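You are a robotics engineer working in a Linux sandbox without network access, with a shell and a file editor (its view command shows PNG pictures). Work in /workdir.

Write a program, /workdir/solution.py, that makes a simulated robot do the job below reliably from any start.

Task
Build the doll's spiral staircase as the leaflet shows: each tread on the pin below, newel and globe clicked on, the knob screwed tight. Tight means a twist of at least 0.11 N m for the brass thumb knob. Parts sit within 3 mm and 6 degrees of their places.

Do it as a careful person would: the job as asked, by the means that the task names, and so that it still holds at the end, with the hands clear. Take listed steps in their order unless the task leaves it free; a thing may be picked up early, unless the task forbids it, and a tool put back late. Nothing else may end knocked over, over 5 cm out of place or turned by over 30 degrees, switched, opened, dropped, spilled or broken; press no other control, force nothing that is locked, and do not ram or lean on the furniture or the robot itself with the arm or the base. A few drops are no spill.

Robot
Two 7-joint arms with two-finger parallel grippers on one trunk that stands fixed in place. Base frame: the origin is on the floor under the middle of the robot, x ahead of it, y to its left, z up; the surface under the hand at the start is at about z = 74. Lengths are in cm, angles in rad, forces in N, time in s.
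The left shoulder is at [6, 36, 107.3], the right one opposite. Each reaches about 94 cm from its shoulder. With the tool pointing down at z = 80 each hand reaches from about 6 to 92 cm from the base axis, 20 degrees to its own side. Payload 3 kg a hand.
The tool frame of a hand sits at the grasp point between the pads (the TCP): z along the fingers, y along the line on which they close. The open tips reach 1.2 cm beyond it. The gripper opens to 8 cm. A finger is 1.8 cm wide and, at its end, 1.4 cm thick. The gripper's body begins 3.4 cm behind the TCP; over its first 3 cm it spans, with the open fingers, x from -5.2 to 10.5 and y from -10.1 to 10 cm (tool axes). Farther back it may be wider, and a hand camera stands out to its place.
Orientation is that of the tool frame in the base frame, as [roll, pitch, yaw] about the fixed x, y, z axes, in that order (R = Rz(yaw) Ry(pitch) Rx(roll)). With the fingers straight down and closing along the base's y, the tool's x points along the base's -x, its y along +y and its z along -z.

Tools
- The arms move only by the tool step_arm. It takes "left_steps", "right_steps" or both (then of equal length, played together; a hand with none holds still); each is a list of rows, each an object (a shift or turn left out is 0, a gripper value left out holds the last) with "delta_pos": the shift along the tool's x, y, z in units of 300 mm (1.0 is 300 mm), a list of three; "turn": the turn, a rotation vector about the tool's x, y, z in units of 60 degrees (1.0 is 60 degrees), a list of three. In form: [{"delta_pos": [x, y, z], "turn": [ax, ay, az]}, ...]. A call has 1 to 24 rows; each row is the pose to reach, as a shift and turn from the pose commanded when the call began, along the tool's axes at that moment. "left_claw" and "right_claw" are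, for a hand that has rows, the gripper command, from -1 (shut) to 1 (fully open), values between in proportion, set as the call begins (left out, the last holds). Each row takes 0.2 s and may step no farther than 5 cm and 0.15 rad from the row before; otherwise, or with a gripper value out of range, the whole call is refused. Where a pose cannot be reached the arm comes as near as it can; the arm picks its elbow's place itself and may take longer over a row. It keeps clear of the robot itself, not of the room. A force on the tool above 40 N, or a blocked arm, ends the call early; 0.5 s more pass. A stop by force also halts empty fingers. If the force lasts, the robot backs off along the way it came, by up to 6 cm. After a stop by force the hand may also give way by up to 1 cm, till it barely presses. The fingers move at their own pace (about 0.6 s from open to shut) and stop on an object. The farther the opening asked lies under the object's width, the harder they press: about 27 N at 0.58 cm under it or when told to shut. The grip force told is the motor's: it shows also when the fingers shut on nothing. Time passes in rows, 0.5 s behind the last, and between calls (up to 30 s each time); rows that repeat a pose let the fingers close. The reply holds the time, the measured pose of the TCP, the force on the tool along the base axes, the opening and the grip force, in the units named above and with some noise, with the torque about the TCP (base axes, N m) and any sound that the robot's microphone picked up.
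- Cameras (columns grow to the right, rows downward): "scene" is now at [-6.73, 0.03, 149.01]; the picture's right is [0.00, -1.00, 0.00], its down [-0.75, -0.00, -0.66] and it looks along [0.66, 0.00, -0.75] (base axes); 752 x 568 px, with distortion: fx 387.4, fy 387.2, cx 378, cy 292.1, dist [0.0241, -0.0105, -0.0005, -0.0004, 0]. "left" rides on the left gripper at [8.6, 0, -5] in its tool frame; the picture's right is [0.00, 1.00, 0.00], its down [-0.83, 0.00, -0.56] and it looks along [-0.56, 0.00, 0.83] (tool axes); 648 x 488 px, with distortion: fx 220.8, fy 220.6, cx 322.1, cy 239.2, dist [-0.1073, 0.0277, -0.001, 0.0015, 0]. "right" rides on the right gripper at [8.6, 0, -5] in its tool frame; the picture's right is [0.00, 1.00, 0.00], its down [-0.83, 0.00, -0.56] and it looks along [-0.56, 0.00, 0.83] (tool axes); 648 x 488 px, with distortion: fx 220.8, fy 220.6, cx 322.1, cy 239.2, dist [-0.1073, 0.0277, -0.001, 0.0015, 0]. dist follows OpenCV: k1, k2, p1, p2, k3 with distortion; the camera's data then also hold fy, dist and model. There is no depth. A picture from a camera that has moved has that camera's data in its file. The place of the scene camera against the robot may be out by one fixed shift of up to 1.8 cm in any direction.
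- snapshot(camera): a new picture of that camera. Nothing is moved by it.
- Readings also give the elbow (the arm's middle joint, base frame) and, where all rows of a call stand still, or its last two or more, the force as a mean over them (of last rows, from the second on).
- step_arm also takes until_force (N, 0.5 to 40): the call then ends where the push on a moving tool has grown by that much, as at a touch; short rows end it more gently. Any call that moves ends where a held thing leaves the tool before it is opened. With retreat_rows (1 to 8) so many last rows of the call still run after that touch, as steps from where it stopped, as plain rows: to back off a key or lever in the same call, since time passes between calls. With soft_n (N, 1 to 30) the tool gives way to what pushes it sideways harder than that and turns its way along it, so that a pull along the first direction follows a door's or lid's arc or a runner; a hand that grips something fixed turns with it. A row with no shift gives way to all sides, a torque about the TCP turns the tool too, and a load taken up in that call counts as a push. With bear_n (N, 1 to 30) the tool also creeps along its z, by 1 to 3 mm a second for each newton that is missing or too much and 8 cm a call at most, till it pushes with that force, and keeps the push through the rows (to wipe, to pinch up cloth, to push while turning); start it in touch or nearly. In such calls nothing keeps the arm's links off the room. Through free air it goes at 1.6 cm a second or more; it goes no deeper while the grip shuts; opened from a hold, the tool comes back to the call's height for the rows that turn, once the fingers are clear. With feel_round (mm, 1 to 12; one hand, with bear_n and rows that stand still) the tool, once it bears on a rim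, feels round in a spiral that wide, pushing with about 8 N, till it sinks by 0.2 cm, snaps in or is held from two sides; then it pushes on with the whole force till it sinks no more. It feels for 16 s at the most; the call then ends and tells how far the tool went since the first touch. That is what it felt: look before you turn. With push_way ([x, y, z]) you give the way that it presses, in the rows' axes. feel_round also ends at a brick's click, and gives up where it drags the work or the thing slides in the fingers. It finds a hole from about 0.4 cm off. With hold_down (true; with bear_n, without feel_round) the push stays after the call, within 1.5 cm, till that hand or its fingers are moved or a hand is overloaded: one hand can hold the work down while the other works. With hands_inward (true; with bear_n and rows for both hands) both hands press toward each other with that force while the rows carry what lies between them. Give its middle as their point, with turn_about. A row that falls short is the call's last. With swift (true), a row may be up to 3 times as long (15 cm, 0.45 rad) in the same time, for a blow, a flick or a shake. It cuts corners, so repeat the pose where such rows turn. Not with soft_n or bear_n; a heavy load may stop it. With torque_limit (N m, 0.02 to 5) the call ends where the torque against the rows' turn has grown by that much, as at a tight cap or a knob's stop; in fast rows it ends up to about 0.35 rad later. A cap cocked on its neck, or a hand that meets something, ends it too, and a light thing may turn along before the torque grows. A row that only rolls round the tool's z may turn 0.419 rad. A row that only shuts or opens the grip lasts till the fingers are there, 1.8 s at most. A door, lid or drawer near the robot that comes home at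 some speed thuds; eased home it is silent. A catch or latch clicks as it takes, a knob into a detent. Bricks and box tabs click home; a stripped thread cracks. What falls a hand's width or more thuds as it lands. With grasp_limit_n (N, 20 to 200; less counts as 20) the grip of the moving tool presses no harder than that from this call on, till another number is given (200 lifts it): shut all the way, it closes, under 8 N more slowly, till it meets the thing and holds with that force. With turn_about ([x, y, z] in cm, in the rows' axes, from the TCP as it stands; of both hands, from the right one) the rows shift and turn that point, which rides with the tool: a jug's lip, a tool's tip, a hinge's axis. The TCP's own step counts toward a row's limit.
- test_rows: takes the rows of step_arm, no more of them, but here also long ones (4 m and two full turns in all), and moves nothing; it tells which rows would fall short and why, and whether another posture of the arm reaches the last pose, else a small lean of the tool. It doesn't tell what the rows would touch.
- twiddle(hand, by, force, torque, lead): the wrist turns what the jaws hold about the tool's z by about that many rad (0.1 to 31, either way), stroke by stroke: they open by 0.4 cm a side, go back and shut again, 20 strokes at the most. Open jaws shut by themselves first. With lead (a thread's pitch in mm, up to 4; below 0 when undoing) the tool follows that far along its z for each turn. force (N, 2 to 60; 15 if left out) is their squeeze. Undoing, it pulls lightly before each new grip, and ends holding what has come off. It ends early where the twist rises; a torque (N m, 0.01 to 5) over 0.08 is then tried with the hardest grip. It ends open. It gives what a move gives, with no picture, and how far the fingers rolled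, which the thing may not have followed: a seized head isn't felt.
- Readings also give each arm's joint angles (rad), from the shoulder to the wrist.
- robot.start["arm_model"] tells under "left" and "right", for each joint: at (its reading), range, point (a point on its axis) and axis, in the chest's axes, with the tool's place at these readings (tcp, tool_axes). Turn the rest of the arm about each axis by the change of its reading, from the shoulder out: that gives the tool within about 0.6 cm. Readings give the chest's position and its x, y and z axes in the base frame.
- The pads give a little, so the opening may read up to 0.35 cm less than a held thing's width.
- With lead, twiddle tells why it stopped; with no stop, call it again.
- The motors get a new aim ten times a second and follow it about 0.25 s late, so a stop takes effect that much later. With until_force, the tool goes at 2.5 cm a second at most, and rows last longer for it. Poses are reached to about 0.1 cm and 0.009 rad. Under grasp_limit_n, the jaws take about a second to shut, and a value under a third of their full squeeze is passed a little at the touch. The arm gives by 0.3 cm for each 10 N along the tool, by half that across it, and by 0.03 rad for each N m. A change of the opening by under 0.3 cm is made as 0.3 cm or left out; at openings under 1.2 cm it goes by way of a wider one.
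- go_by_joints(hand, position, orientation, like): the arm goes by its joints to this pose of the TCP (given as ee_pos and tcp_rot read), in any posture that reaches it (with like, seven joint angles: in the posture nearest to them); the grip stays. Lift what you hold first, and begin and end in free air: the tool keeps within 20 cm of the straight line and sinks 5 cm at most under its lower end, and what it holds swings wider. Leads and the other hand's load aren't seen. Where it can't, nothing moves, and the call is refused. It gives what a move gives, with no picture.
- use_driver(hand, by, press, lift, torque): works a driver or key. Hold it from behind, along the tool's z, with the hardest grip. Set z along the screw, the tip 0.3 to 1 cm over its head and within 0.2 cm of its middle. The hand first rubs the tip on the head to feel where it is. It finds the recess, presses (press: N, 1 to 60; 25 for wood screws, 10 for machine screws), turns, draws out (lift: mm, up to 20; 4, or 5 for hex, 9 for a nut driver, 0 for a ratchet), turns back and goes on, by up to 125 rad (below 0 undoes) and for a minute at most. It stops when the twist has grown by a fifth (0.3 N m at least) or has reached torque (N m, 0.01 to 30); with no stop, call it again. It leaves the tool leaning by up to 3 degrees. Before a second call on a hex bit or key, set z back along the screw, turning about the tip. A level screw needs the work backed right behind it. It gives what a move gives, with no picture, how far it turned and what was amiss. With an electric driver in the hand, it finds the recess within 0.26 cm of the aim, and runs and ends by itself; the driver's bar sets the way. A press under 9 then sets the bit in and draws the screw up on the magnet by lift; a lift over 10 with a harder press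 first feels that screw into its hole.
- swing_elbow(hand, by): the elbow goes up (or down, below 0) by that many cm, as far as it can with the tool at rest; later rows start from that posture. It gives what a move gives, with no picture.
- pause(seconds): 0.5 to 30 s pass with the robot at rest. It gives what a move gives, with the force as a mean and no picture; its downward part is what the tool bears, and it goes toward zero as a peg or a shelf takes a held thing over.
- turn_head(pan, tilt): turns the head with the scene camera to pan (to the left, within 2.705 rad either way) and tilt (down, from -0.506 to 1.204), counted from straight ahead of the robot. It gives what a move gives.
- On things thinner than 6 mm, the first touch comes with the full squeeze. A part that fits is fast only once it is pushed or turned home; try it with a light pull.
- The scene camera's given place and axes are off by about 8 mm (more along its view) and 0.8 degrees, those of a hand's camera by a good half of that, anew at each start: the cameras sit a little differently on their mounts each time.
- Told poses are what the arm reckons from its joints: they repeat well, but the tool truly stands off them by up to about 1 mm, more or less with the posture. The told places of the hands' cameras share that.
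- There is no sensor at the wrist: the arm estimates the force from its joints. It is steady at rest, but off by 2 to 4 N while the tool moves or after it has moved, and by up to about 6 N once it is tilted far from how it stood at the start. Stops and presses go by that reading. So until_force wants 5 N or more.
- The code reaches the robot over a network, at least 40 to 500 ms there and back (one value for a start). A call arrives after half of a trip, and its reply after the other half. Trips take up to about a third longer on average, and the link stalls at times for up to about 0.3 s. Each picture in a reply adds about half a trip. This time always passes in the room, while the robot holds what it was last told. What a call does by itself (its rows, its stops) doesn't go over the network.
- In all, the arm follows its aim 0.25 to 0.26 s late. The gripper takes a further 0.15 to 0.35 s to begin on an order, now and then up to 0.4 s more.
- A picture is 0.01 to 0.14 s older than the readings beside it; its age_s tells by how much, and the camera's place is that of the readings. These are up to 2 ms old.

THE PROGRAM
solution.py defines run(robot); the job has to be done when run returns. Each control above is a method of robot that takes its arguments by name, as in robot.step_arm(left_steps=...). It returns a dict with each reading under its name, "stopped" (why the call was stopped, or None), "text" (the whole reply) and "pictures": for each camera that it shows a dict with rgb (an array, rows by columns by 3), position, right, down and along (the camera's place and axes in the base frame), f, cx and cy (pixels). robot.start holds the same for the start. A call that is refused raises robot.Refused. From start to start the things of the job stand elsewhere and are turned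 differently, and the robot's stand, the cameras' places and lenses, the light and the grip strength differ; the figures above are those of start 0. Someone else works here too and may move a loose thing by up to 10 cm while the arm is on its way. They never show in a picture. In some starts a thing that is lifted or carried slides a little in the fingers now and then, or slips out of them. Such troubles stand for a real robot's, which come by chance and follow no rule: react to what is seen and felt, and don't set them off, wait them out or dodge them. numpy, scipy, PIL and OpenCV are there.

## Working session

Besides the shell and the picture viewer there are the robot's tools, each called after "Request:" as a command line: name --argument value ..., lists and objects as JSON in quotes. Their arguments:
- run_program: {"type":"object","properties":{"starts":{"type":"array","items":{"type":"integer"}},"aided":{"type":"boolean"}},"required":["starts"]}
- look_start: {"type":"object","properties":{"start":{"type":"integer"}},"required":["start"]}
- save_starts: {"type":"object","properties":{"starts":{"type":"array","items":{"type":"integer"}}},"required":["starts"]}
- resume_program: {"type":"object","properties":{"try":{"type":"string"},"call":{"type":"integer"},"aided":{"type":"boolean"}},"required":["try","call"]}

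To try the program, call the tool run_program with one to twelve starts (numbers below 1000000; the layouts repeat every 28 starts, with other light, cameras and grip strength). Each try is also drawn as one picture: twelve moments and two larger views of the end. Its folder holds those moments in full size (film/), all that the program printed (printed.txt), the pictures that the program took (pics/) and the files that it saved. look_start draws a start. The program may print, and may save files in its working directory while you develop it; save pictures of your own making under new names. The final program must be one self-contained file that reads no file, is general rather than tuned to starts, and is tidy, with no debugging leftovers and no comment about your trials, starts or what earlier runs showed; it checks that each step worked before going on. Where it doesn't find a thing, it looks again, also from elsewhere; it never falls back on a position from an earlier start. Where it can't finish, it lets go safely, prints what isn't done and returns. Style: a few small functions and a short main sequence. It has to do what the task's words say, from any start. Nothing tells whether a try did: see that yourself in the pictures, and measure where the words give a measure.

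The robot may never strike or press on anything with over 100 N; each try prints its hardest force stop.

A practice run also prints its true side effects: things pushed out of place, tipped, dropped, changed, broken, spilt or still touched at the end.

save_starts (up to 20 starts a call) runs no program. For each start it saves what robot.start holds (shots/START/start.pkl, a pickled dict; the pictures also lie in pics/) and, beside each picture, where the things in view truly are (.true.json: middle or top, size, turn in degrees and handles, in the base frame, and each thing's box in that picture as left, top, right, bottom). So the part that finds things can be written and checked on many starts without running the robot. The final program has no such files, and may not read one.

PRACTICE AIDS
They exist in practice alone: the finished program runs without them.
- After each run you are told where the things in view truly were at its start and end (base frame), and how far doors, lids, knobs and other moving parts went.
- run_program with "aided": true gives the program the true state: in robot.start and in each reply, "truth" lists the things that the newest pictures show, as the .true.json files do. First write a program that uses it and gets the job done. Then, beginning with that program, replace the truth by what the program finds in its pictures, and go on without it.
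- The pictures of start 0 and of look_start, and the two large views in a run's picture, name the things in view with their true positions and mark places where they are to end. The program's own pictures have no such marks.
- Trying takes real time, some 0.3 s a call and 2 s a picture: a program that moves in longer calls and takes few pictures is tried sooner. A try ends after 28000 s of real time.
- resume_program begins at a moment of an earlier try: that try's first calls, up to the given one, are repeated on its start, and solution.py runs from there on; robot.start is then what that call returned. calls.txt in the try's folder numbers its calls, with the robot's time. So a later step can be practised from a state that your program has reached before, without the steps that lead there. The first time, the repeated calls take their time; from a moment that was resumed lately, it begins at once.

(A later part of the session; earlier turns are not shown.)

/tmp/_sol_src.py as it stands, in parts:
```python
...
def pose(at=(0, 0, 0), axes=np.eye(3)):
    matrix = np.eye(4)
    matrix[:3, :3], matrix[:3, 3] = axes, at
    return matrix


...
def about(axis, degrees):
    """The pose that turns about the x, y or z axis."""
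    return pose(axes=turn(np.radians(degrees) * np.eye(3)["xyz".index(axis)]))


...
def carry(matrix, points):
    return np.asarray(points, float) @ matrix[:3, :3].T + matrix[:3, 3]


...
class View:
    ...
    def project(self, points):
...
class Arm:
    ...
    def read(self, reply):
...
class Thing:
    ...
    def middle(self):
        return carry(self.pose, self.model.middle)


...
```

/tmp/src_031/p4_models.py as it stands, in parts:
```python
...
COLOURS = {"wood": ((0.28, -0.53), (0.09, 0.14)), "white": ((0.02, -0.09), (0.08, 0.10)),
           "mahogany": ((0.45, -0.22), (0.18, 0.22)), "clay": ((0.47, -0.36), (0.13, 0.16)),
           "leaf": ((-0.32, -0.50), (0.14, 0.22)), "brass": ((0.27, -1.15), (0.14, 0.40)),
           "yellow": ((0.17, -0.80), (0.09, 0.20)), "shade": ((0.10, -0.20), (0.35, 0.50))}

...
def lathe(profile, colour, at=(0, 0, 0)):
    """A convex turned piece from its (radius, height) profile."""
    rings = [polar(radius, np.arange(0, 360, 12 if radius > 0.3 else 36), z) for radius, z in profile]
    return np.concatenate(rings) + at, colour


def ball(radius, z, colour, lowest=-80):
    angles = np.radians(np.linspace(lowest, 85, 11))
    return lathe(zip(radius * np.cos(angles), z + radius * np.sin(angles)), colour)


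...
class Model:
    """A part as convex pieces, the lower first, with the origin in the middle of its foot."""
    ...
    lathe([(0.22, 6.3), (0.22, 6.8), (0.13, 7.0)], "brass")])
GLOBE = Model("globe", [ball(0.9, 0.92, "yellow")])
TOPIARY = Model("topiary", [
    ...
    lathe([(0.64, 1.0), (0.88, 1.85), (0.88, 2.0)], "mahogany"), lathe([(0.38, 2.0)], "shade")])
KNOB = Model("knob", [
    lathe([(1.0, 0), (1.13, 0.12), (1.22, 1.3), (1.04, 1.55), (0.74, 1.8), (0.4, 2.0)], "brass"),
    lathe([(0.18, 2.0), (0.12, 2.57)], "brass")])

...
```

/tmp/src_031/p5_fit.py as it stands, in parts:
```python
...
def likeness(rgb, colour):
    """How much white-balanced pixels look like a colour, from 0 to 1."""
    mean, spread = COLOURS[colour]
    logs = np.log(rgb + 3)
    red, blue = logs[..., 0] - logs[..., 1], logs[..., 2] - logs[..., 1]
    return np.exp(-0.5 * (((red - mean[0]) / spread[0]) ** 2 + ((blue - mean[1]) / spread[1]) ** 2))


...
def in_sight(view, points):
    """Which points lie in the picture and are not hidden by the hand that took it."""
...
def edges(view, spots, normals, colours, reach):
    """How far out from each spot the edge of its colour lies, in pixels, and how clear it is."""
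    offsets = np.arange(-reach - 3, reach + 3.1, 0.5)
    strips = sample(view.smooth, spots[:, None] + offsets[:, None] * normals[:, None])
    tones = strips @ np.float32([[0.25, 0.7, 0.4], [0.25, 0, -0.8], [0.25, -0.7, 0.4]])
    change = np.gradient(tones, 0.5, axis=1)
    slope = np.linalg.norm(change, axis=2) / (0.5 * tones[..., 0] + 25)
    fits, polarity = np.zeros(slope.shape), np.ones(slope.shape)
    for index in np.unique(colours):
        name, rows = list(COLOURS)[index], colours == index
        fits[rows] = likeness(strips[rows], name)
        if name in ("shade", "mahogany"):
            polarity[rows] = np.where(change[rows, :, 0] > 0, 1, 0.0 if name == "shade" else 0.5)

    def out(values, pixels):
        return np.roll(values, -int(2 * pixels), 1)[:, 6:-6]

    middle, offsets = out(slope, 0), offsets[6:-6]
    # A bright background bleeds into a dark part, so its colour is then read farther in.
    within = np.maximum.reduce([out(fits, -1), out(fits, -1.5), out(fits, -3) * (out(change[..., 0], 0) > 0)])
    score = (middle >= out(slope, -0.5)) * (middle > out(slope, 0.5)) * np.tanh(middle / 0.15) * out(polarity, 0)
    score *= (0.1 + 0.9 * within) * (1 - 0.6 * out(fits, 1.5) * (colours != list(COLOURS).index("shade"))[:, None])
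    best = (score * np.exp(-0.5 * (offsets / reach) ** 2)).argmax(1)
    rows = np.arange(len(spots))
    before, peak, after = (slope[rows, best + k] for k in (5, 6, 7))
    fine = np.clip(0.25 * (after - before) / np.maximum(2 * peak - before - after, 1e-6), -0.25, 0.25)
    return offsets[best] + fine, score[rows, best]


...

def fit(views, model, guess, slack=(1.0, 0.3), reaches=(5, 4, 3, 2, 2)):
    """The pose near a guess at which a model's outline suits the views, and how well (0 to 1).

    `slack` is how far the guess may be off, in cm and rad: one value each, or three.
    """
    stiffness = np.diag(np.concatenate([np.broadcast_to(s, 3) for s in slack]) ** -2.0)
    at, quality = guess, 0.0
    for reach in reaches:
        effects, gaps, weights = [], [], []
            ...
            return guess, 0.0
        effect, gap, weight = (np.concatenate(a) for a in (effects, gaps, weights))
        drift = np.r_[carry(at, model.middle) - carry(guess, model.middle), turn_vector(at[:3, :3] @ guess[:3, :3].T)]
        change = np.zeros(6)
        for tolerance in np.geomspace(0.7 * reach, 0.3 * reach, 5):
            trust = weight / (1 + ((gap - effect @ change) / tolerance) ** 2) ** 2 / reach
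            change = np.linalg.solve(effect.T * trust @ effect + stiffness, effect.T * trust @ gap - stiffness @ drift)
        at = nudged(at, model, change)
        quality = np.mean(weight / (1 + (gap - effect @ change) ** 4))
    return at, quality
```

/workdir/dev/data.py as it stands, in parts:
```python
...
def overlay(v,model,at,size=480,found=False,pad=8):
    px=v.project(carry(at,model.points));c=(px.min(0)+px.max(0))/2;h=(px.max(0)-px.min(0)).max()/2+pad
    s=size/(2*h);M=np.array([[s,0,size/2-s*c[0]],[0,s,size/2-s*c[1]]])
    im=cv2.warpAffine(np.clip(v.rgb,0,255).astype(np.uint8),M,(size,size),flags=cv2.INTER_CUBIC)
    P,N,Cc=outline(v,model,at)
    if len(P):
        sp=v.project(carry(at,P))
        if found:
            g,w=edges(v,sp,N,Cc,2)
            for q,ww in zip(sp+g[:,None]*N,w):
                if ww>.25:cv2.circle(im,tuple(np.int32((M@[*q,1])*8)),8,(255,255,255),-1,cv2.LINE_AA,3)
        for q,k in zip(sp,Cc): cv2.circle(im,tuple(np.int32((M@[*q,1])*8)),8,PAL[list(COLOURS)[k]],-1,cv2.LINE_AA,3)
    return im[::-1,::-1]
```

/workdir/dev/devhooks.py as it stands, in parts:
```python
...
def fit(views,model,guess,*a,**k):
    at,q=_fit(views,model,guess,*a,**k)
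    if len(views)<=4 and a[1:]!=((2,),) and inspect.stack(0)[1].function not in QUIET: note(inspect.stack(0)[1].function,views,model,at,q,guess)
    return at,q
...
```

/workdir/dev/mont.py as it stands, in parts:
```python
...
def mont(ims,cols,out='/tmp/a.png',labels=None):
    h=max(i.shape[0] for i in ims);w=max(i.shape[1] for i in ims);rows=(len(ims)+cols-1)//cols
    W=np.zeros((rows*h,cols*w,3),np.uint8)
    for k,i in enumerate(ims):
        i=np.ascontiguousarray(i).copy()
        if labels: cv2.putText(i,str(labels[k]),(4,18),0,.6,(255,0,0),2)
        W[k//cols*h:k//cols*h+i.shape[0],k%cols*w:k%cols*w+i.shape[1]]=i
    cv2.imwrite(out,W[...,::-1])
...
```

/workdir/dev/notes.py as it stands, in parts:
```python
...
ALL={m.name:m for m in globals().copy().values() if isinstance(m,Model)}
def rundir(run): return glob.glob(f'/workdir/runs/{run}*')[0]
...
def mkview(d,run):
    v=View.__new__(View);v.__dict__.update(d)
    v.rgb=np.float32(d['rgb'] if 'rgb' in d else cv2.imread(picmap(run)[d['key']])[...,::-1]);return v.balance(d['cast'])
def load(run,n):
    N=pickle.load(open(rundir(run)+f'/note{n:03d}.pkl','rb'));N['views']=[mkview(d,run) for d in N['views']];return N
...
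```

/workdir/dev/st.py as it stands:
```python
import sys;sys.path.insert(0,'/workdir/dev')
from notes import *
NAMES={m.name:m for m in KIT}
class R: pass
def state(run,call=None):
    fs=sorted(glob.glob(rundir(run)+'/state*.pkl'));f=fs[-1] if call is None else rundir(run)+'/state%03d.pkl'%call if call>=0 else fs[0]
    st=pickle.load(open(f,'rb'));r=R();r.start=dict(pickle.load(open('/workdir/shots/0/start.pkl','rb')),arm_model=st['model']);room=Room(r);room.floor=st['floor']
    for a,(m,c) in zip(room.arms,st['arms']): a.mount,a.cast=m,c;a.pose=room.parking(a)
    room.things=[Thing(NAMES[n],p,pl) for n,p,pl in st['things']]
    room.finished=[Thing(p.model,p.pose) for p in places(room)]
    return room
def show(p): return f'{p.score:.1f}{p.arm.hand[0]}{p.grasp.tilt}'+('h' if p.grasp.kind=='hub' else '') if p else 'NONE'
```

View /tmp/a.png

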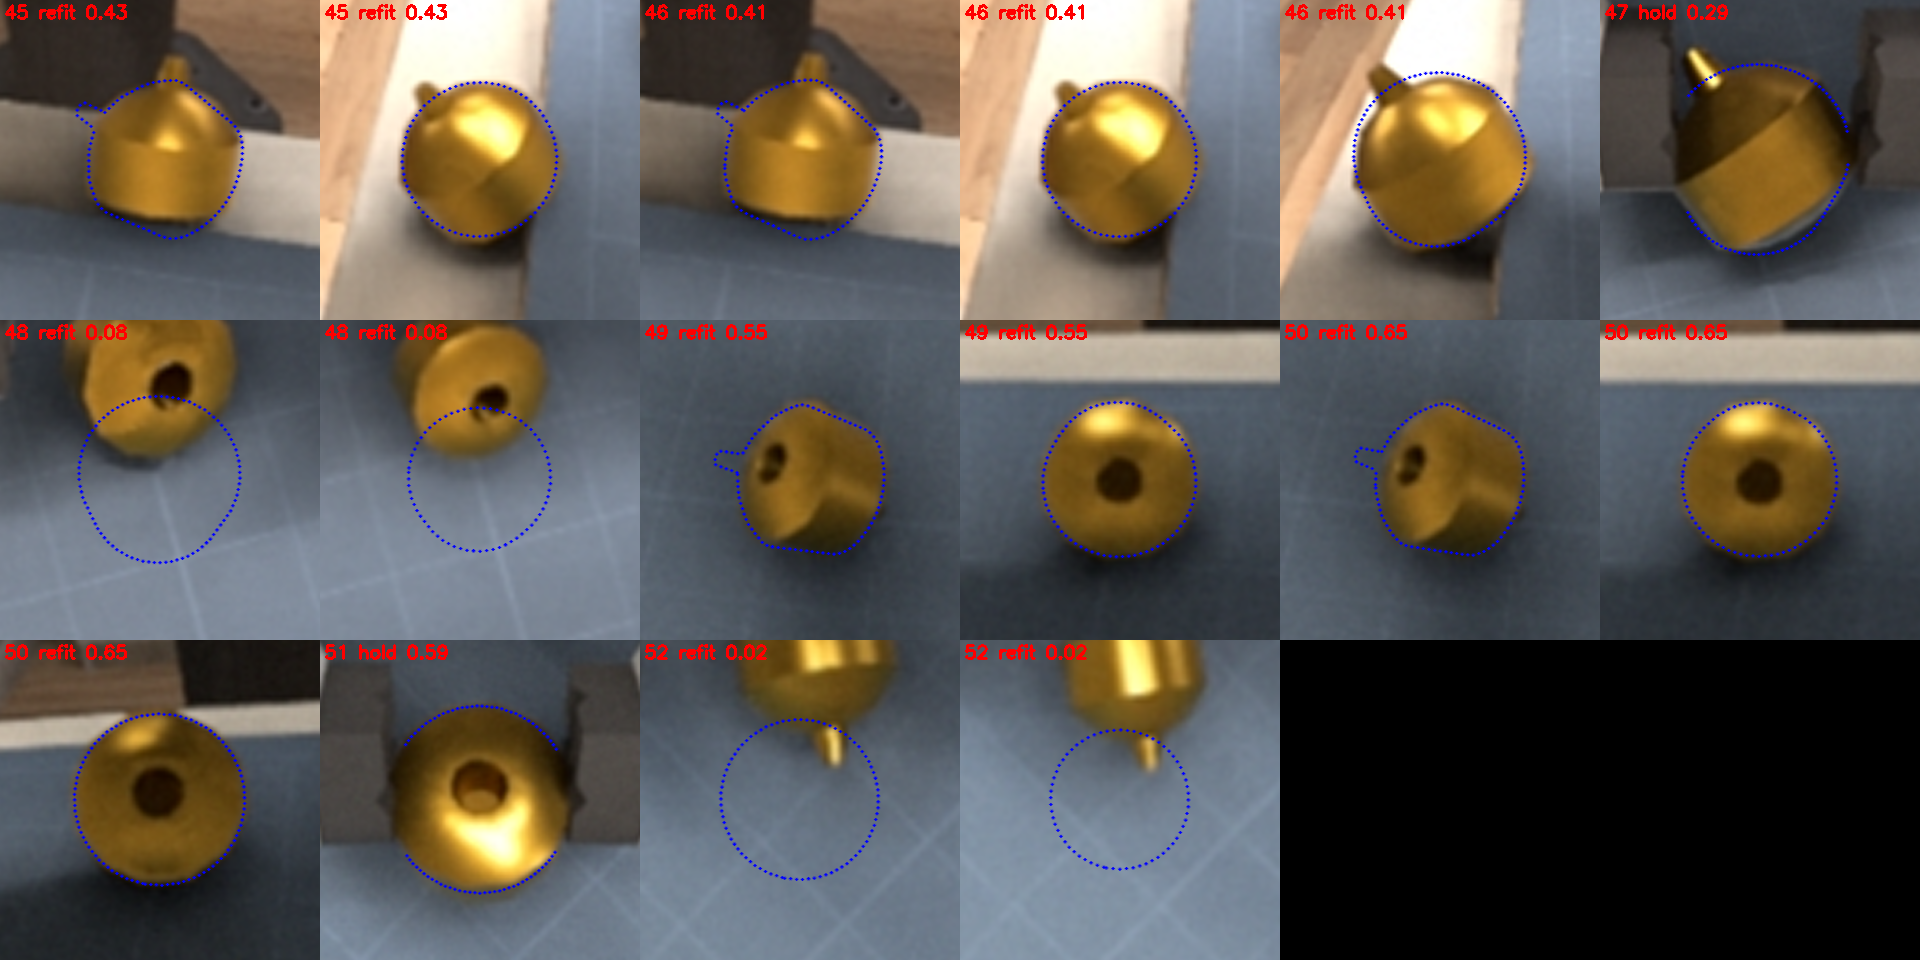

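```bash
cd /workdir; python - <<'E'
def sub(f,a,b,n=1):
    s=open(f).read();assert s.count(a)>=1,(f,a);open(f,'w').write(s.replace(a,b,n))
sub('src/p4_models.py','''GLOBE = Model("globe", [ball(0.9, 0.92, "yellow")])''','''GLOBE = Model("globe", [lathe([(0.33, 0.06)], "shade"), ball(0.9, 0.92, "yellow")])''')
sub('src/p4_models.py','''KNOB = Model("knob", [
''','''KNOB = Model("knob", [
    lathe([(0.35, 0)], "shade"),
''')
sub('src/p5_fit.py','''reaches=(5, 4, 3, 2, 2)):''','''reaches=(5, 4, 3, 2, 2), tally=np.mean):''')
sub('src/p5_fit.py','''quality = np.mean(weight''','''quality = tally(weight''')
E
python dev/build.py devhooks.py main.py; cat dev/sol.py
cat > /tmp/q.py <<'E'
import sys,time;sys.path.insert(0,'/workdir/dev')
from st import *
def search(views,model,middle,base):
    guesses=[pose(middle)@about('z',a)@about('y',l)@pose(-model.middle) for l in range(0,181,30) for a in range(0,360,30 if 0<l<180 else 360)]
    F=[fit(views,model,g,(.3,.3),(3,2,2),lambda w:np.sum(w-base)) for g in guesses]
    F.sort(key=lambda f:-f[1]);out=[F[0]]
    for f in F:
        if all(f[0][:3,2]@o[0][:3,2]<.85 for o in out): out.append(f)
    return out[:3]
ims=[];L=[]
def do(name,views,model,middle):
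    for base in (.2,.35):
        t=time.time();o=search(views,model,middle,base);print(name,base,[(f[0][:3,2].round(2).tolist(),round(f[1],1)) for f in o],'%.1fs'%(time.time()-t))
    for v in views[-3:]: ims.append(overlay(v,model,o[0][0],240,pad=12));L.append(name)
for run,n in (('031_start42',46),('031_start42',50),('031_start42',57),('031_start42',36),('031_start51',173),('031_start51',177)):
    N=load(run,n);m=ALL[N['model']];do(f'{n}',N['views'],m,carry(N['at'],m.middle))
for run in ('031_start42','028_start38'):
    room=state(run,-1);V=[mkview(dict(d,cast=room.arms[d['hand']=='right'].cast),run) for d in pickle.load(open(rundir(run)+'/views.pkl','rb'))[0]]
    for t in room.things:
        if t.model in (KNOB,):
            vs=sorted([v for v in V if in_sight(v,t.middle[None])[0]],key=lambda v:np.linalg.norm(v.eye-t.middle))[:7];do(run[-2:]+'s',vs[::-1],t.model,t.middle)
mont(ims,6,labels=L)
E
OMP_NUM_THREADS=1 python /tmp/q.py
```

```text
from build import source
open('/tmp/_sol_src.py','w').write(source())
exec(compile(source(),'/tmp/_sol_src.py','exec'))
import pickle,json,time,glob,sys
from mont import mont
np.set_printoptions(precision=3,suppress=True,linewidth=170)
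46 0.2 [([0.18, -0.82, 0.54], np.float64(61.8)), ([0.17, -0.38, 0.91], np.float64(53.6)), ([-0.4, -0.37, 0.84], np.float64(52.2))] 1.0s
46 0.35 [([0.18, -0.82, 0.54], np.float64(21.3)), ([0.17, -0.38, 0.91], np.float64(13.3)), ([-0.4, -0.37, 0.84], np.float64(10.5))] 0.9s
50 0.2 [([0.76, 0.26, 0.6], np.float64(118.9)), ([0.26, 0.05, 0.96], np.float64(44.6)), ([-0.53, -0.06, -0.85], np.float64(31.0))] 1.0s
50 0.35 [([0.76, 0.26, 0.6], np.float64(79.3)), ([0.26, 0.05, 0.96], np.float64(4.4)), ([-0.53, -0.06, -0.85], np.float64(-21.7))] 1.0s
57 0.2 [([0.79, 0.59, -0.15], np.float64(18.6)), ([0.47, -0.83, 0.29], np.float64(14.1)), ([-0.6, 0.79, 0.14], np.float64(12.8))] 0.9s
57 0.35 [([0.79, 0.59, -0.15], np.float64(-14.0)), ([0.47, -0.83, 0.29], np.float64(-15.9)), ([-0.48, 0.71, 0.51], np.float64(-16.3))] 0.9s
36 0.2 [([-0.49, -0.87, -0.02], np.float64(25.3)), ([0.75, 0.61, -0.26], np.float64(23.6)), ([-0.83, -0.47, -0.3], np.float64(23.2))] 0.9s
36 0.35 [([-0.49, -0.87, -0.02], np.float64(-4.4)), ([-0.79, 0.43, -0.44], np.float64(-5.3)), ([0.2, 0.43, 0.88], np.float64(-5.4))] 0.9s
173 0.2 [([-0.13, -0.06, 0.99], np.float64(68.9)), ([0.28, 0.12, -0.95], np.float64(59.7)), ([-0.72, -0.02, 0.7], np.float64(36.1))] 0.7s
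173 0.35 [([-0.13, -0.06, 0.99], np.float64(44.3)), ([0.28, 0.12, -0.95], np.float64(27.2)), ([-0.72, -0.02, 0.7], np.float64(10.3))] 0.7s
177 0.2 [([0.01, 0.01, 1.0], np.float64(50.5)), ([0.01, -0.01, -1.0], np.float64(16.7)), ([-0.87, 0.12, 0.48], np.float64(-2.1))] 1.1s
177 0.35 [([0.01, 0.01, 1.0], np.float64(9.4)), ([0.01, -0.01, -1.0], np.float64(-36.9)), ([-0.87, 0.12, 0.48], np.float64(-42.6))] 1.0s
42s 0.2 [([0.2, 0.28, 0.94], np.float64(149.2)), ([-0.04, 0.79, -0.62], np.float64(138.6)), ([0.48, 0.17, -0.86], np.float64(135.3))] 2.2s
42s 0.35 [([0.2, 0.28, 0.94], np.float64(85.7)), ([-0.04, 0.79, -0.62], np.float64(60.3)), ([0.48, 0.17, -0.86], np.float64(57.7))] 2.2s
38s 0.2 [([-0.54, 0.23, 0.81], np.float64(192.1)), ([0.5, 0.02, -0.87], np.float64(150.5)), ([0.16, -0.5, 0.85], np.float64(142.6))] 1.8s
38s 0.35 [([-0.54, 0.23, 0.81], np.float64(144.0)), ([0.16, -0.5, 0.85], np.float64(97.6)), ([0.5, 0.02, -0.87], np.float64(93.3))] 1.8s
```

View /tmp/a.png

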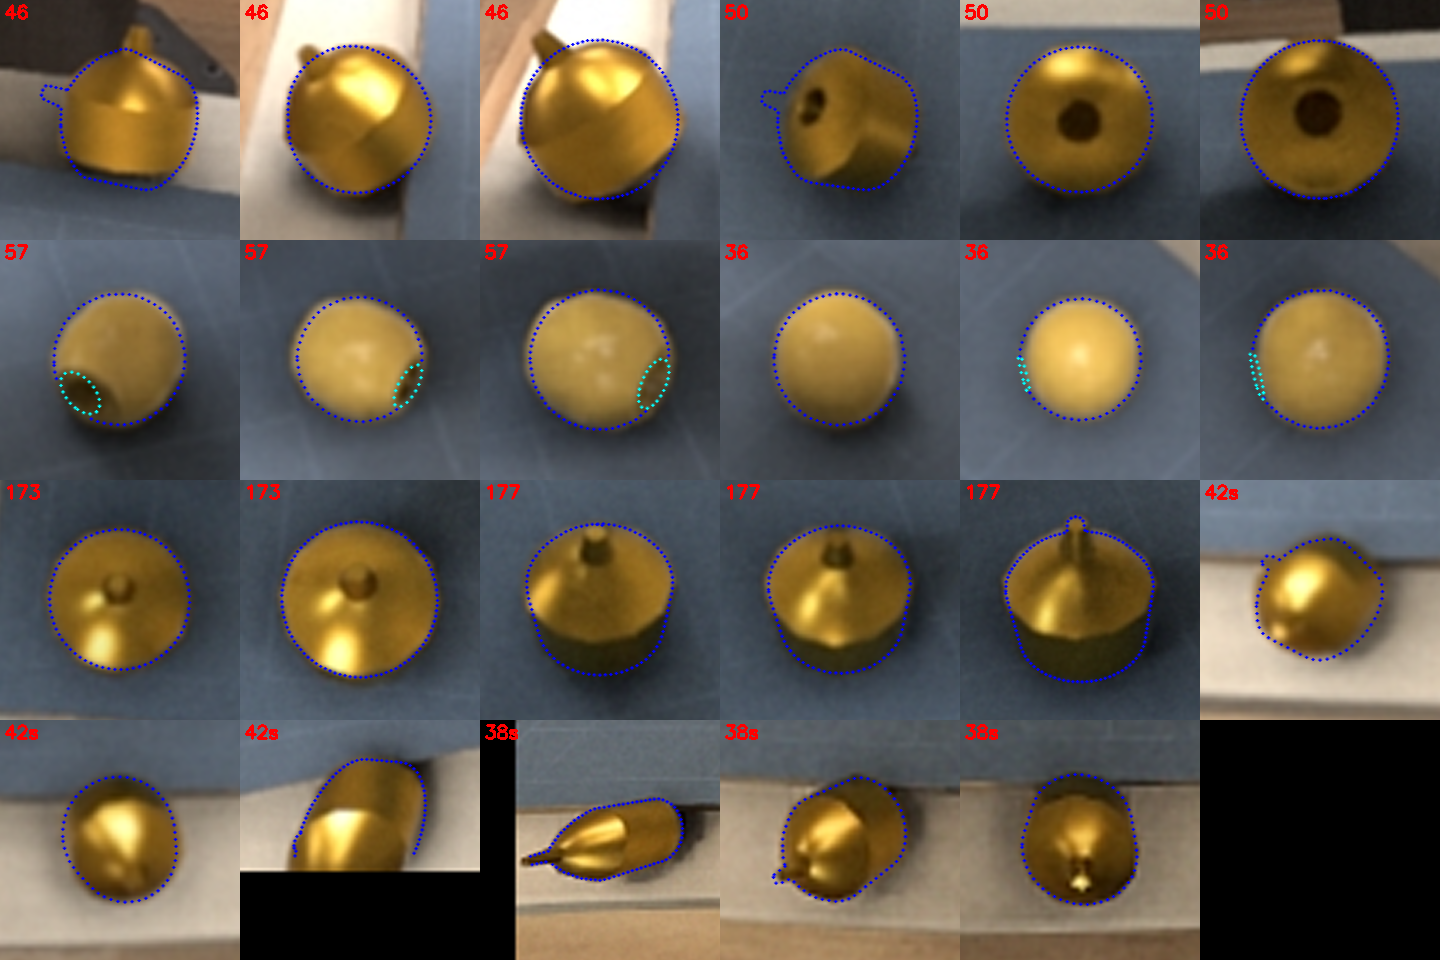

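```bash
cd /workdir; python - <<'E'
s=open('/tmp/q.py').read()
s=s.replace("pose(-model.middle)","pose(-C)").replace("carry(N['at'],m.middle)","carry(N['at'],C)").replace("t.model,t.middle)","t.model,carry(t.pose,C))").replace("ims=[];","C=np.array([0,0,.9]);ims=[];").replace("(3,2,2)","(5,3,2,2)").replace("round(f[1],1)","round(float(f[1]),1)").replace("(.2,.35)","(.3,)")
open('/tmp/q.py','w').write(s)
E
OMP_NUM_THREADS=1 python /tmp/q.py
```

```text
46 0.3 [([-0.64, 0.04, 0.76], 78.4), ([0.26, -0.83, 0.5], 36.2), ([0.38, 0.17, 0.91], 34.6)] 1.4s
50 0.3 [([0.76, 0.23, 0.61], 92.4), ([-0.2, 0.45, 0.87], 48.8), ([-0.87, -0.03, -0.49], 46.4)] 1.4s
57 0.3 [([0.79, 0.59, -0.14], -1.5), ([0.5, -0.7, 0.51], -6.0), ([-0.85, -0.53, -0.0], -6.2)] 1.2s
36 0.3 [([-0.48, -0.87, -0.02], 6.5), ([-0.8, -0.52, -0.29], 5.3), ([-0.47, 0.88, -0.07], 4.0)] 1.2s
173 0.3 [([-0.13, -0.04, 0.99], 52.8), ([0.26, 0.19, -0.95], 39.3), ([-0.38, 0.71, 0.59], 33.7)] 0.9s
177 0.3 [([0.01, 0.01, 1.0], 24.3), ([-0.69, 0.48, 0.54], -7.7), ([-0.87, -0.11, 0.49], -9.4)] 1.3s
42s 0.3 [([-0.65, -0.02, 0.76], 147.5), ([0.16, 0.04, 0.99], 117.7), ([-0.05, -0.82, 0.58], 105.2)] 2.8s
38s 0.3 [([-0.54, 0.21, 0.81], 161.0), ([0.4, -0.01, 0.92], 123.3), ([0.51, -0.04, -0.86], 122.7)] 2.5s
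```

View /tmp/a.png

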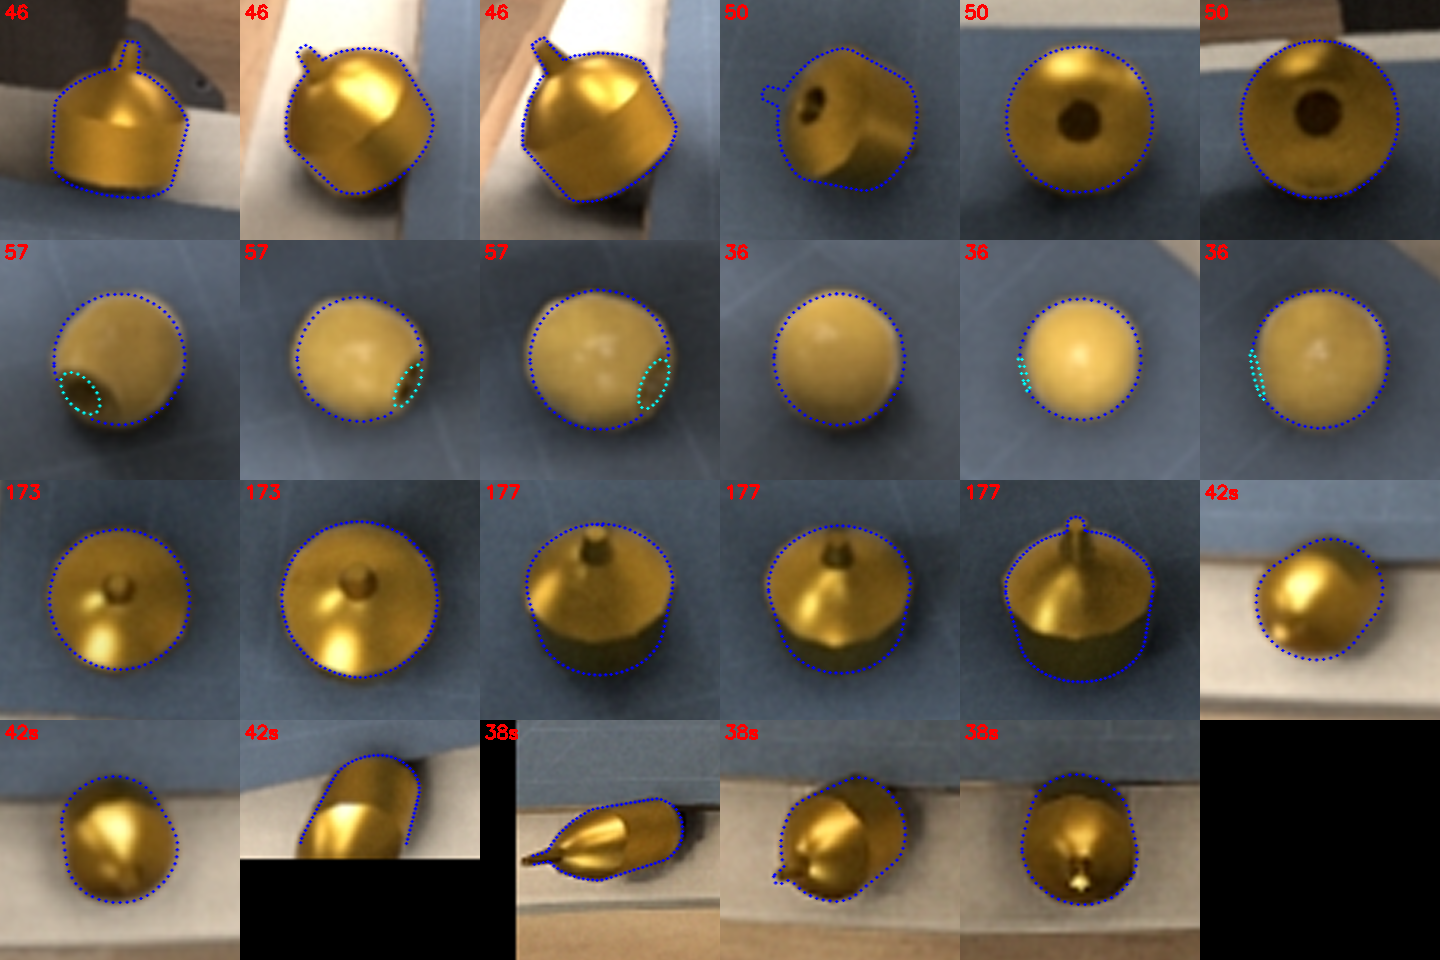

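```bash
cd /workdir; cat > /tmp/q2.py <<'E'
import sys,time;sys.path.insert(0,'/workdir/dev')
from st import *
ims=[]
for n,k,pad in ((46,0,6),(47,0,6),(48,0,30),(48,1,30),(50,0,6),(52,0,40)):
    N=load('031_start42',n);v=N['views'][k];px=v.project(carry(N['at'],KNOB.points));c=(px.min(0)+px.max(0))/2;h=(px.max(0)-px.min(0)).max()/2+pad
    s=560/(2*h);M=np.array([[s,0,280-s*c[0]],[0,s,280-s*c[1]]])
    im=cv2.warpAffine(v.rgb,M,(560,560),flags=cv2.INTER_CUBIC)[::-1,::-1];ims.append(np.uint8(255*(np.clip(im,0,255)/255)**.6))
mont(ims,3)
E
python /tmp/q2.py
```

```text
(no output)
```

View /tmp/a.png

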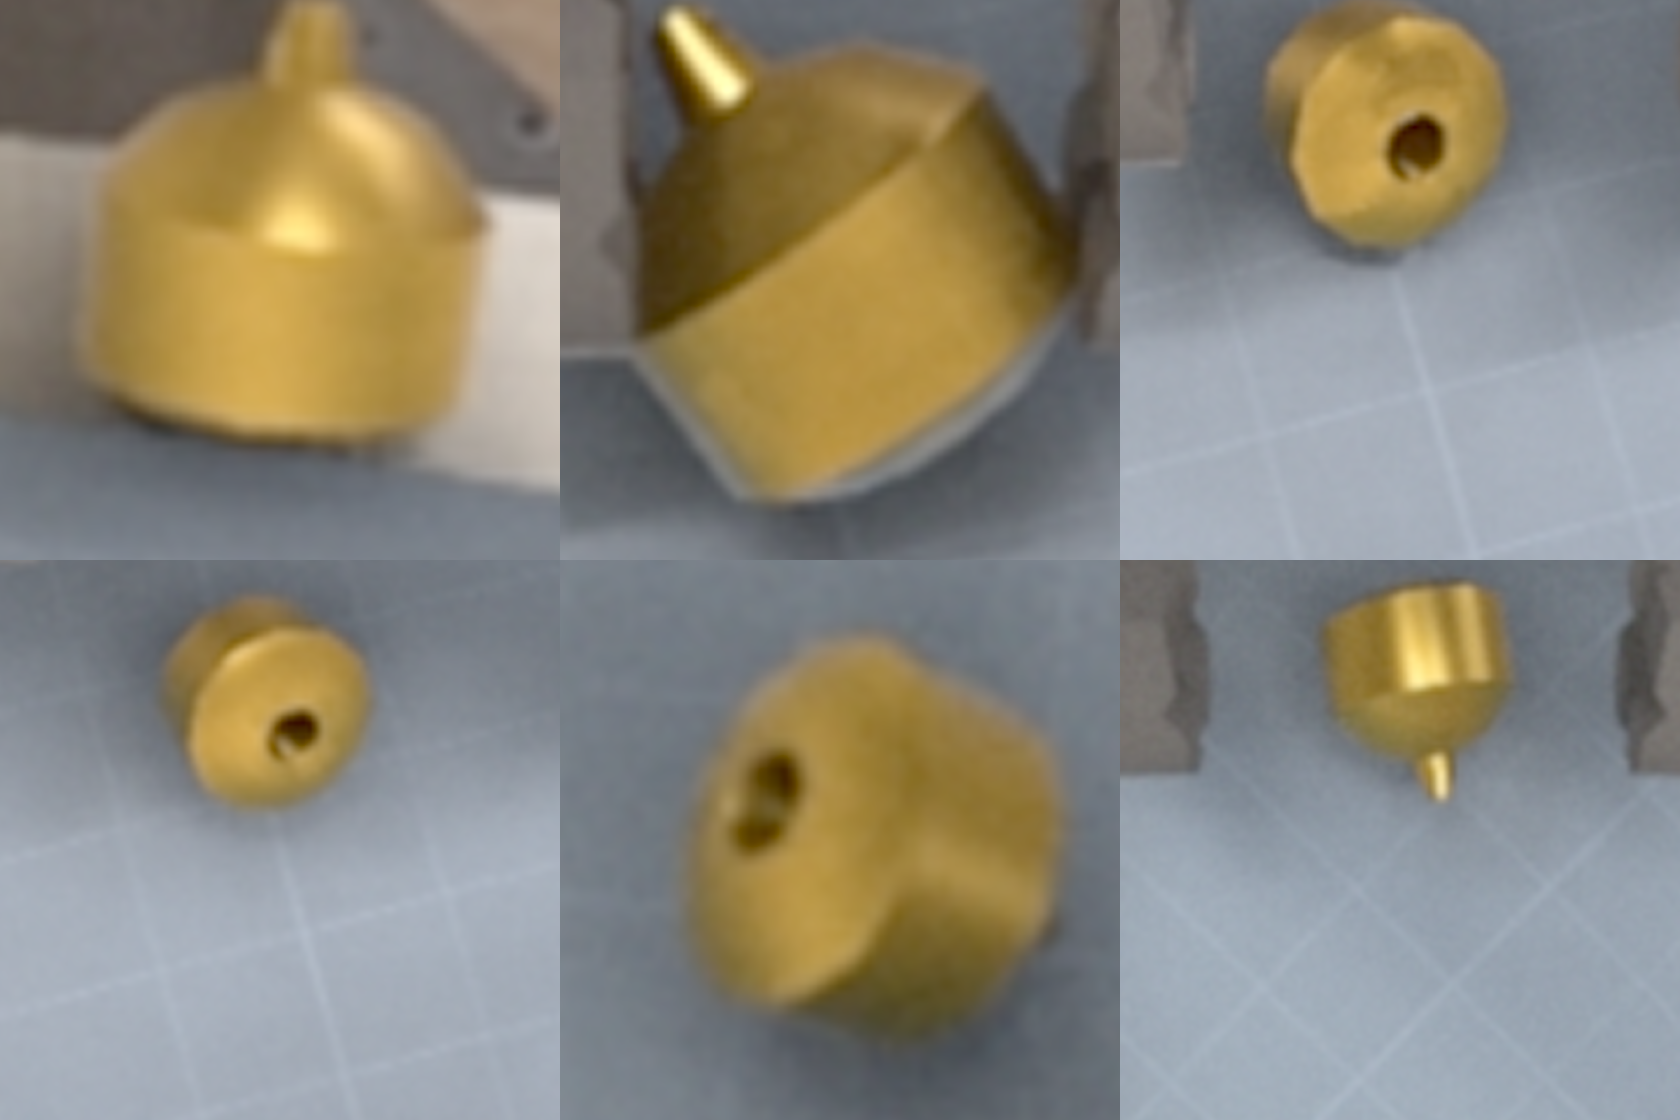

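```bash
cd /workdir; cat > /tmp/q3.py <<'E'
import sys,time;sys.path.insert(0,'/workdir/dev')
from st import *
import re
def mk(p):
    m=Model.__new__(Model);m.name='knob'
    m.pieces=[lathe([(p[0],0)],'shade'),lathe([(p[1],0),(p[2],p[3]),(p[2],p[4]),(p[5],p[6]),(.3,p[7])],'brass'),lathe([(p[8],p[7]),(p[9],2.57)],'brass')]
    m.middle=np.array([0,0,1.]);m.points=np.concatenate([c for c,_ in m.pieces]);return m
p=np.array([.33,.55,1.2,.33,1.4,.85,1.75,2.0,.2,.12])
C=np.array([0,0,1.])
def search(views,model,middle):
    guesses=[pose(middle)@about('z',a)@about('y',l)@pose(-C) for l in range(0,181,30) for a in range(0,360,30 if 0<l<180 else 360)]
    F=[fit(views,model,g,(.5,.3),(6,4,3,2),lambda w:np.sum(w-.3)) for g in guesses]
    F.sort(key=lambda f:-f[1]);out=[F[0]]
    for f in F:
        if all(f[0][:3,2]@o[0][:3,2]<.85 for o in out): out.append(f)
    print([(f[0][:3,2].round(2).tolist(),round(float(f[1]),1)) for f in out[:3]]);return out[0][0]
S=[]
for run,n,mid in (('031_start42',46,None),('031_start42',50,None),('031_start42',48,(58.35,3.2,76.2)),('031_start42',52,(58.6,7.8,76.2))):
    N=load(run,n);S.append([N['views'],search(N['views'],mk(p),carry(N['at'],C) if mid is None else np.array(mid)),(.2,.1)])
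for run in ('031_start51','028_start31','028_start33','028_start38'):
    for l in open(rundir(run)+'/printed.txt'):
        m=re.match(r'\[(\d+)\] c\d+ (refit|hold) knob',l)
        if m and len(S)<22:
            N=load(run,int(m[1]));S.append([N['views'][-2:] if m[2]=='hold' else N['views'],N['at'],((.05,.1,.1),1e-4) if m[2]=='hold' else ((.2,.2,.02),1e-4)])
def score(m,upd=False):
    t=0
    for s in S:
        at,q=fit(s[0],m,s[1],s[2],(2,2));t+=q*(3 if s[2][1]>.01 else 1)
        if upd and s[2][1]>.01:s[1]=at
    return t
print(len(S),'old',score(KNOB),'new',score(mk(p)))
for step in (.06,.04,.02):
    best=score(mk(p),True);best=score(mk(p))
    for k in range(len(p)):
        for sg in (1,-1):
            for _ in range(4):
                q=p.copy();q[k]+=sg*step;v=score(mk(q))
                if v>best: best,p=v,q
                else: break
    print(p.round(2),best,flush=True)
ims=[overlay(v,mk(p),s[1],240) for s in S[:7] for v in s[0]];mont(ims,6)
E
OMP_NUM_THREADS=1 python /tmp/q3.py
```

```text
[([-0.6, -0.06, 0.8], 80.9), ([0.28, 0.04, 0.96], 35.8), ([0.08, -0.81, 0.58], 35.7)]
[([0.7, 0.25, 0.67], 81.4), ([-0.73, -0.24, -0.64], 81.1), ([0.41, 0.83, 0.38], 52.2)]
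[([0.67, 0.19, 0.72], 37.9), ([-0.72, -0.2, -0.67], 30.5), ([0.13, -0.56, 0.82], 24.7)]
[([0.58, 0.8, 0.17], 47.4), ([0.46, 0.6, -0.65], 27.3), ([0.09, 0.16, 0.98], 26.9)]Traceback (most recent call last):
  File "/tmp/q3.py", line 24, in <module>
    N=load(run,int(m[1]));S.append([N['views'][-2:] if m[2]=='hold' else N['views'],N['at'],((.05,.1,.1),1e-4) if m[2]=='hold' else ((.2,.2,.02),1e-4)])
  File "/workdir/dev/notes.py", line 15, in load
    N=pickle.load(open(rundir(run)+f'/note{n:03d}.pkl','rb'));N['views']=[mkview(d,run) for d in N['views']];return N
                                                                          ~~~~~~^^^^^^^
  File "/workdir/dev/notes.py", line 13, in mkview
    v.rgb=np.float32(d['rgb'] if 'rgb' in d else cv2.imread(picmap(run)[d['key']])[...,::-1]);return v.balance(d['cast'])
                                                            ~~~~~~~~~~~^^^^^^^^^^
KeyError: 860
```

View /tmp/a.png

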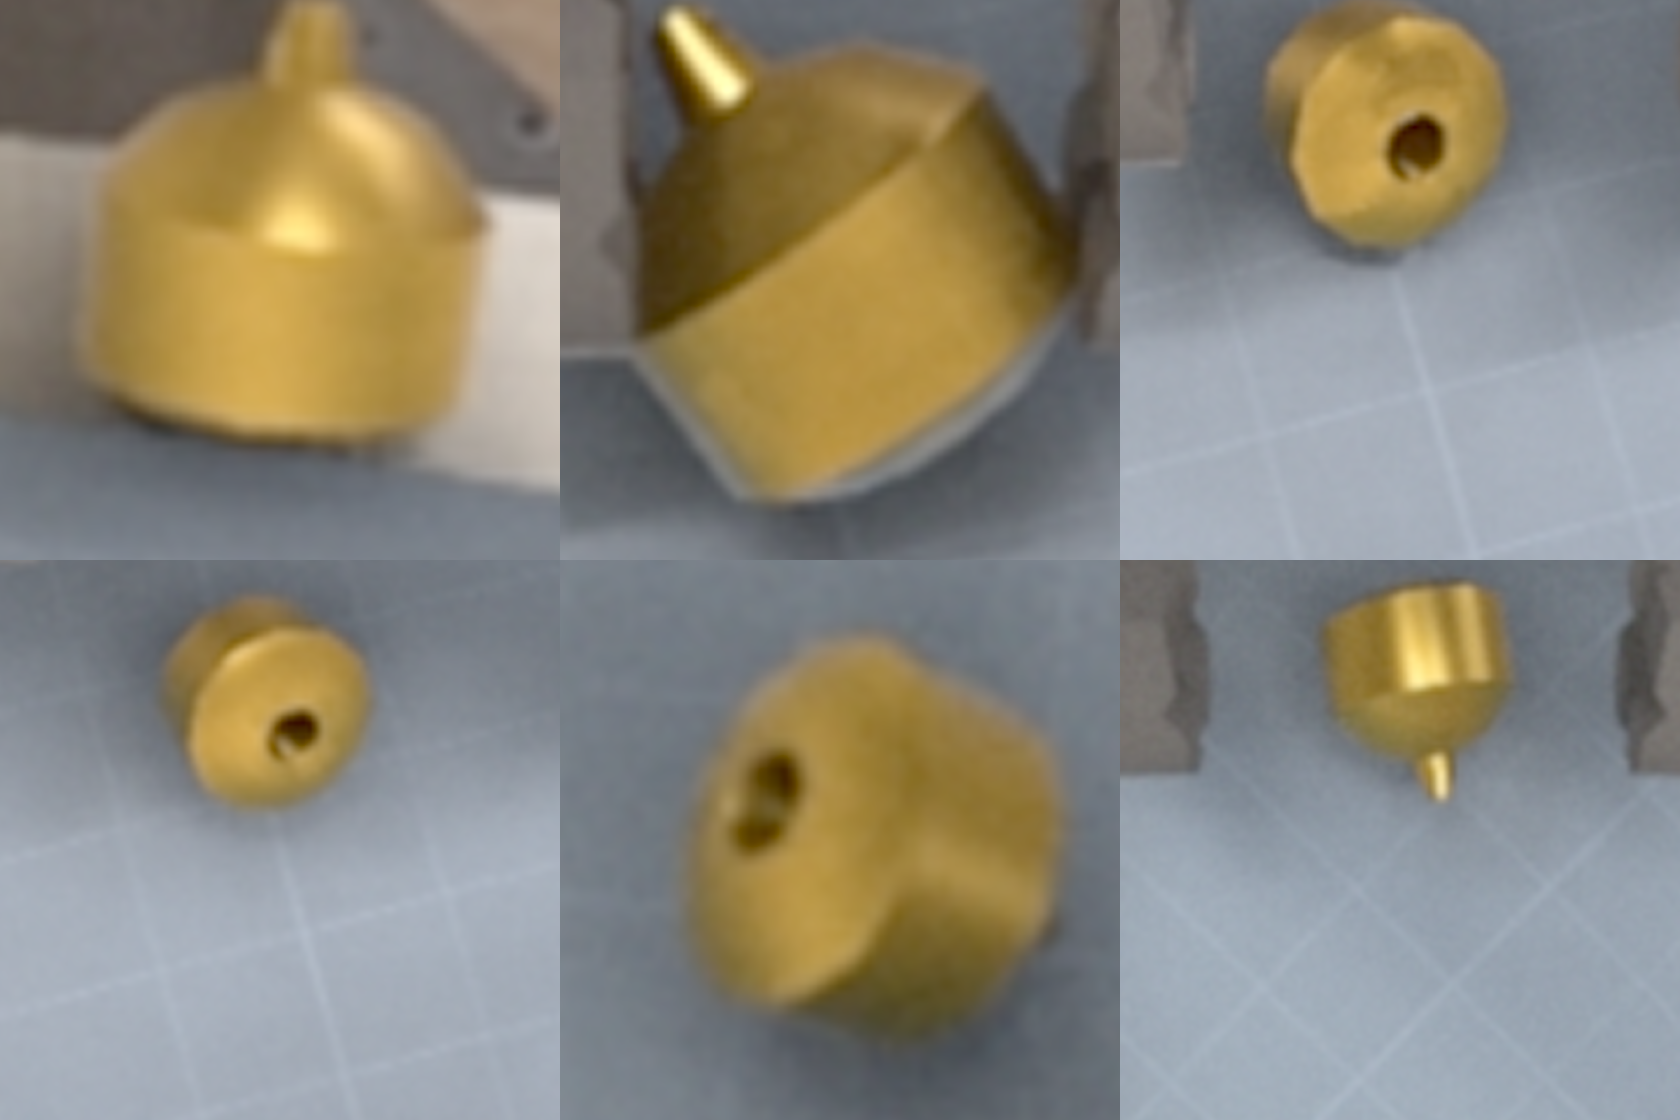

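```bash
cd /workdir; python - <<'E'
def sub(f,a,b,n=1):
    s=open(f).read();assert s.count(a)>=1,(f,a);open(f,'w').write(s.replace(a,b,n))
sub('src/p4_models.py','''"shade": ((0.10, -0.20), (0.35, 0.50))}''','''"shade": ((0.10, -0.20), (0.35, 0.50)),
           "bore": ((0.35, -1.00), (0.40, 0.70))}
HOLES = ("shade", "bore")''')
sub('src/p4_models.py','lathe([(0.33, 0.06)], "shade")','lathe([(0.33, 0.06)], "bore")')
sub('src/p4_models.py','lathe([(0.35, 0)], "shade")','lathe([(0.35, 0)], "bore")')
sub('src/p5_fit.py','''    fits, polarity = np.zeros(slope.shape), np.ones(slope.shape)
    for index in np.unique(colours):
        name, rows = list(COLOURS)[index], colours == index
        fits[rows] = likeness(strips[rows], name)
        if name in ("shade", "mahogany"):
            polarity[rows] = np.where(change[rows, :, 0] > 0, 1, 0.0 if name == "shade" else 0.5)

    def out(values, pixels):
        return np.roll(values, -int(2 * pixels), 1)[:, 6:-6]

    middle, offsets = out(slope, 0), offsets[6:-6]
    # A bright background bleeds into a dark part, so its colour is then read farther in.
    within = np.maximum.reduce([out(fits, -1), out(fits, -1.5), out(fits, -3) * (out(change[..., 0], 0) > 0)])
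    score = (middle >= out(slope, -0.5)) * (middle > out(slope, 0.5)) * np.tanh(middle / 0.15) * out(polarity, 0)
    score *= (0.1 + 0.9 * within) * (1 - 0.6 * out(fits, 1.5) * (colours != list(COLOURS).index("shade"))[:, None])
''','''
    def out(values, pixels):
        return np.roll(values, -int(2 * pixels), 1)[:, 6:-6]

    middle, offsets = out(slope, 0), offsets[6:-6]
    score = (middle >= out(slope, -0.5)) * (middle > out(slope, 0.5)) * np.tanh(middle / 0.15)
    for index in np.unique(colours):
        name, rows = list(COLOURS)[index], colours == index
        fits, darker = likeness(strips[rows], name), out(change[rows, :, 0], 0) > 0
        # A bright background bleeds into a dark part and a glossy rim mirrors it: their colours are read farther in.
        within = np.maximum.reduce([out(fits, -1), out(fits, -1.5), out(fits, -3) * (darker | (name == "yellow"))])
        score[rows] *= (0.1 + 0.9 * within) * (darker if name in HOLES else 1 - 0.6 * out(fits, 1.5))
        score[rows] *= np.where(darker | (name != "mahogany"), 1, 0.5)
''')
sub('/tmp/q3.py',"'shade')","'bore')")
sub('/tmp/q3.py',"'028_start31',","")
E
grep -n "PAL" dev/data.py | head -2; sed -i 's/^PAL=\[/PAL=[(255,0,255)]*0+[/; s/PAL\[list(COLOURS)\[k\]\]/PAL.get(list(COLOURS)[k],(255,0,255))/' dev/data.py;  OMP_NUM_THREADS=1 python /tmp/q3.py
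```

```text
45:PAL=dict(wood=(255,0,255),white=(255,0,0),mahogany=(0,255,0),clay=(0,255,0),leaf=(255,255,0),brass=(0,0,255),yellow=(0,0,255),shade=(0,255,255))
57:        for q,k in zip(sp,Cc): cv2.circle(im,tuple(np.int32((M@[*q,1])*8)),8,PAL[list(COLOURS)[k]],-1,cv2.LINE_AA,3)
[([-0.59, -0.07, 0.81], 80.5), ([0.28, 0.04, 0.96], 35.8), ([0.08, -0.81, 0.58], 35.7)]
[([-0.73, -0.21, -0.65], 109.5), ([0.7, 0.25, 0.67], 81.4), ([0.41, 0.83, 0.38], 52.2)]
[([-0.74, -0.18, -0.65], 51.1), ([0.67, 0.19, 0.72], 37.9), ([0.13, -0.56, 0.82], 24.7)]
[([0.58, 0.8, 0.17], 47.4), ([0.45, 0.61, -0.65], 27.6), ([0.09, 0.16, 0.98], 26.9)]
22 old 15.178034006395182 new 16.04569073576774
[0.33 0.31 1.2  0.27 1.34 0.85 1.75 2.12 0.26 0.12] 17.243956344852386
[0.33 0.31 1.2  0.27 1.38 0.85 1.75 2.12 0.26 0.12] 17.345345418205564
[0.33 0.29 1.2  0.27 1.38 0.87 1.75 2.1  0.28 0.14] 17.401000285584797
```

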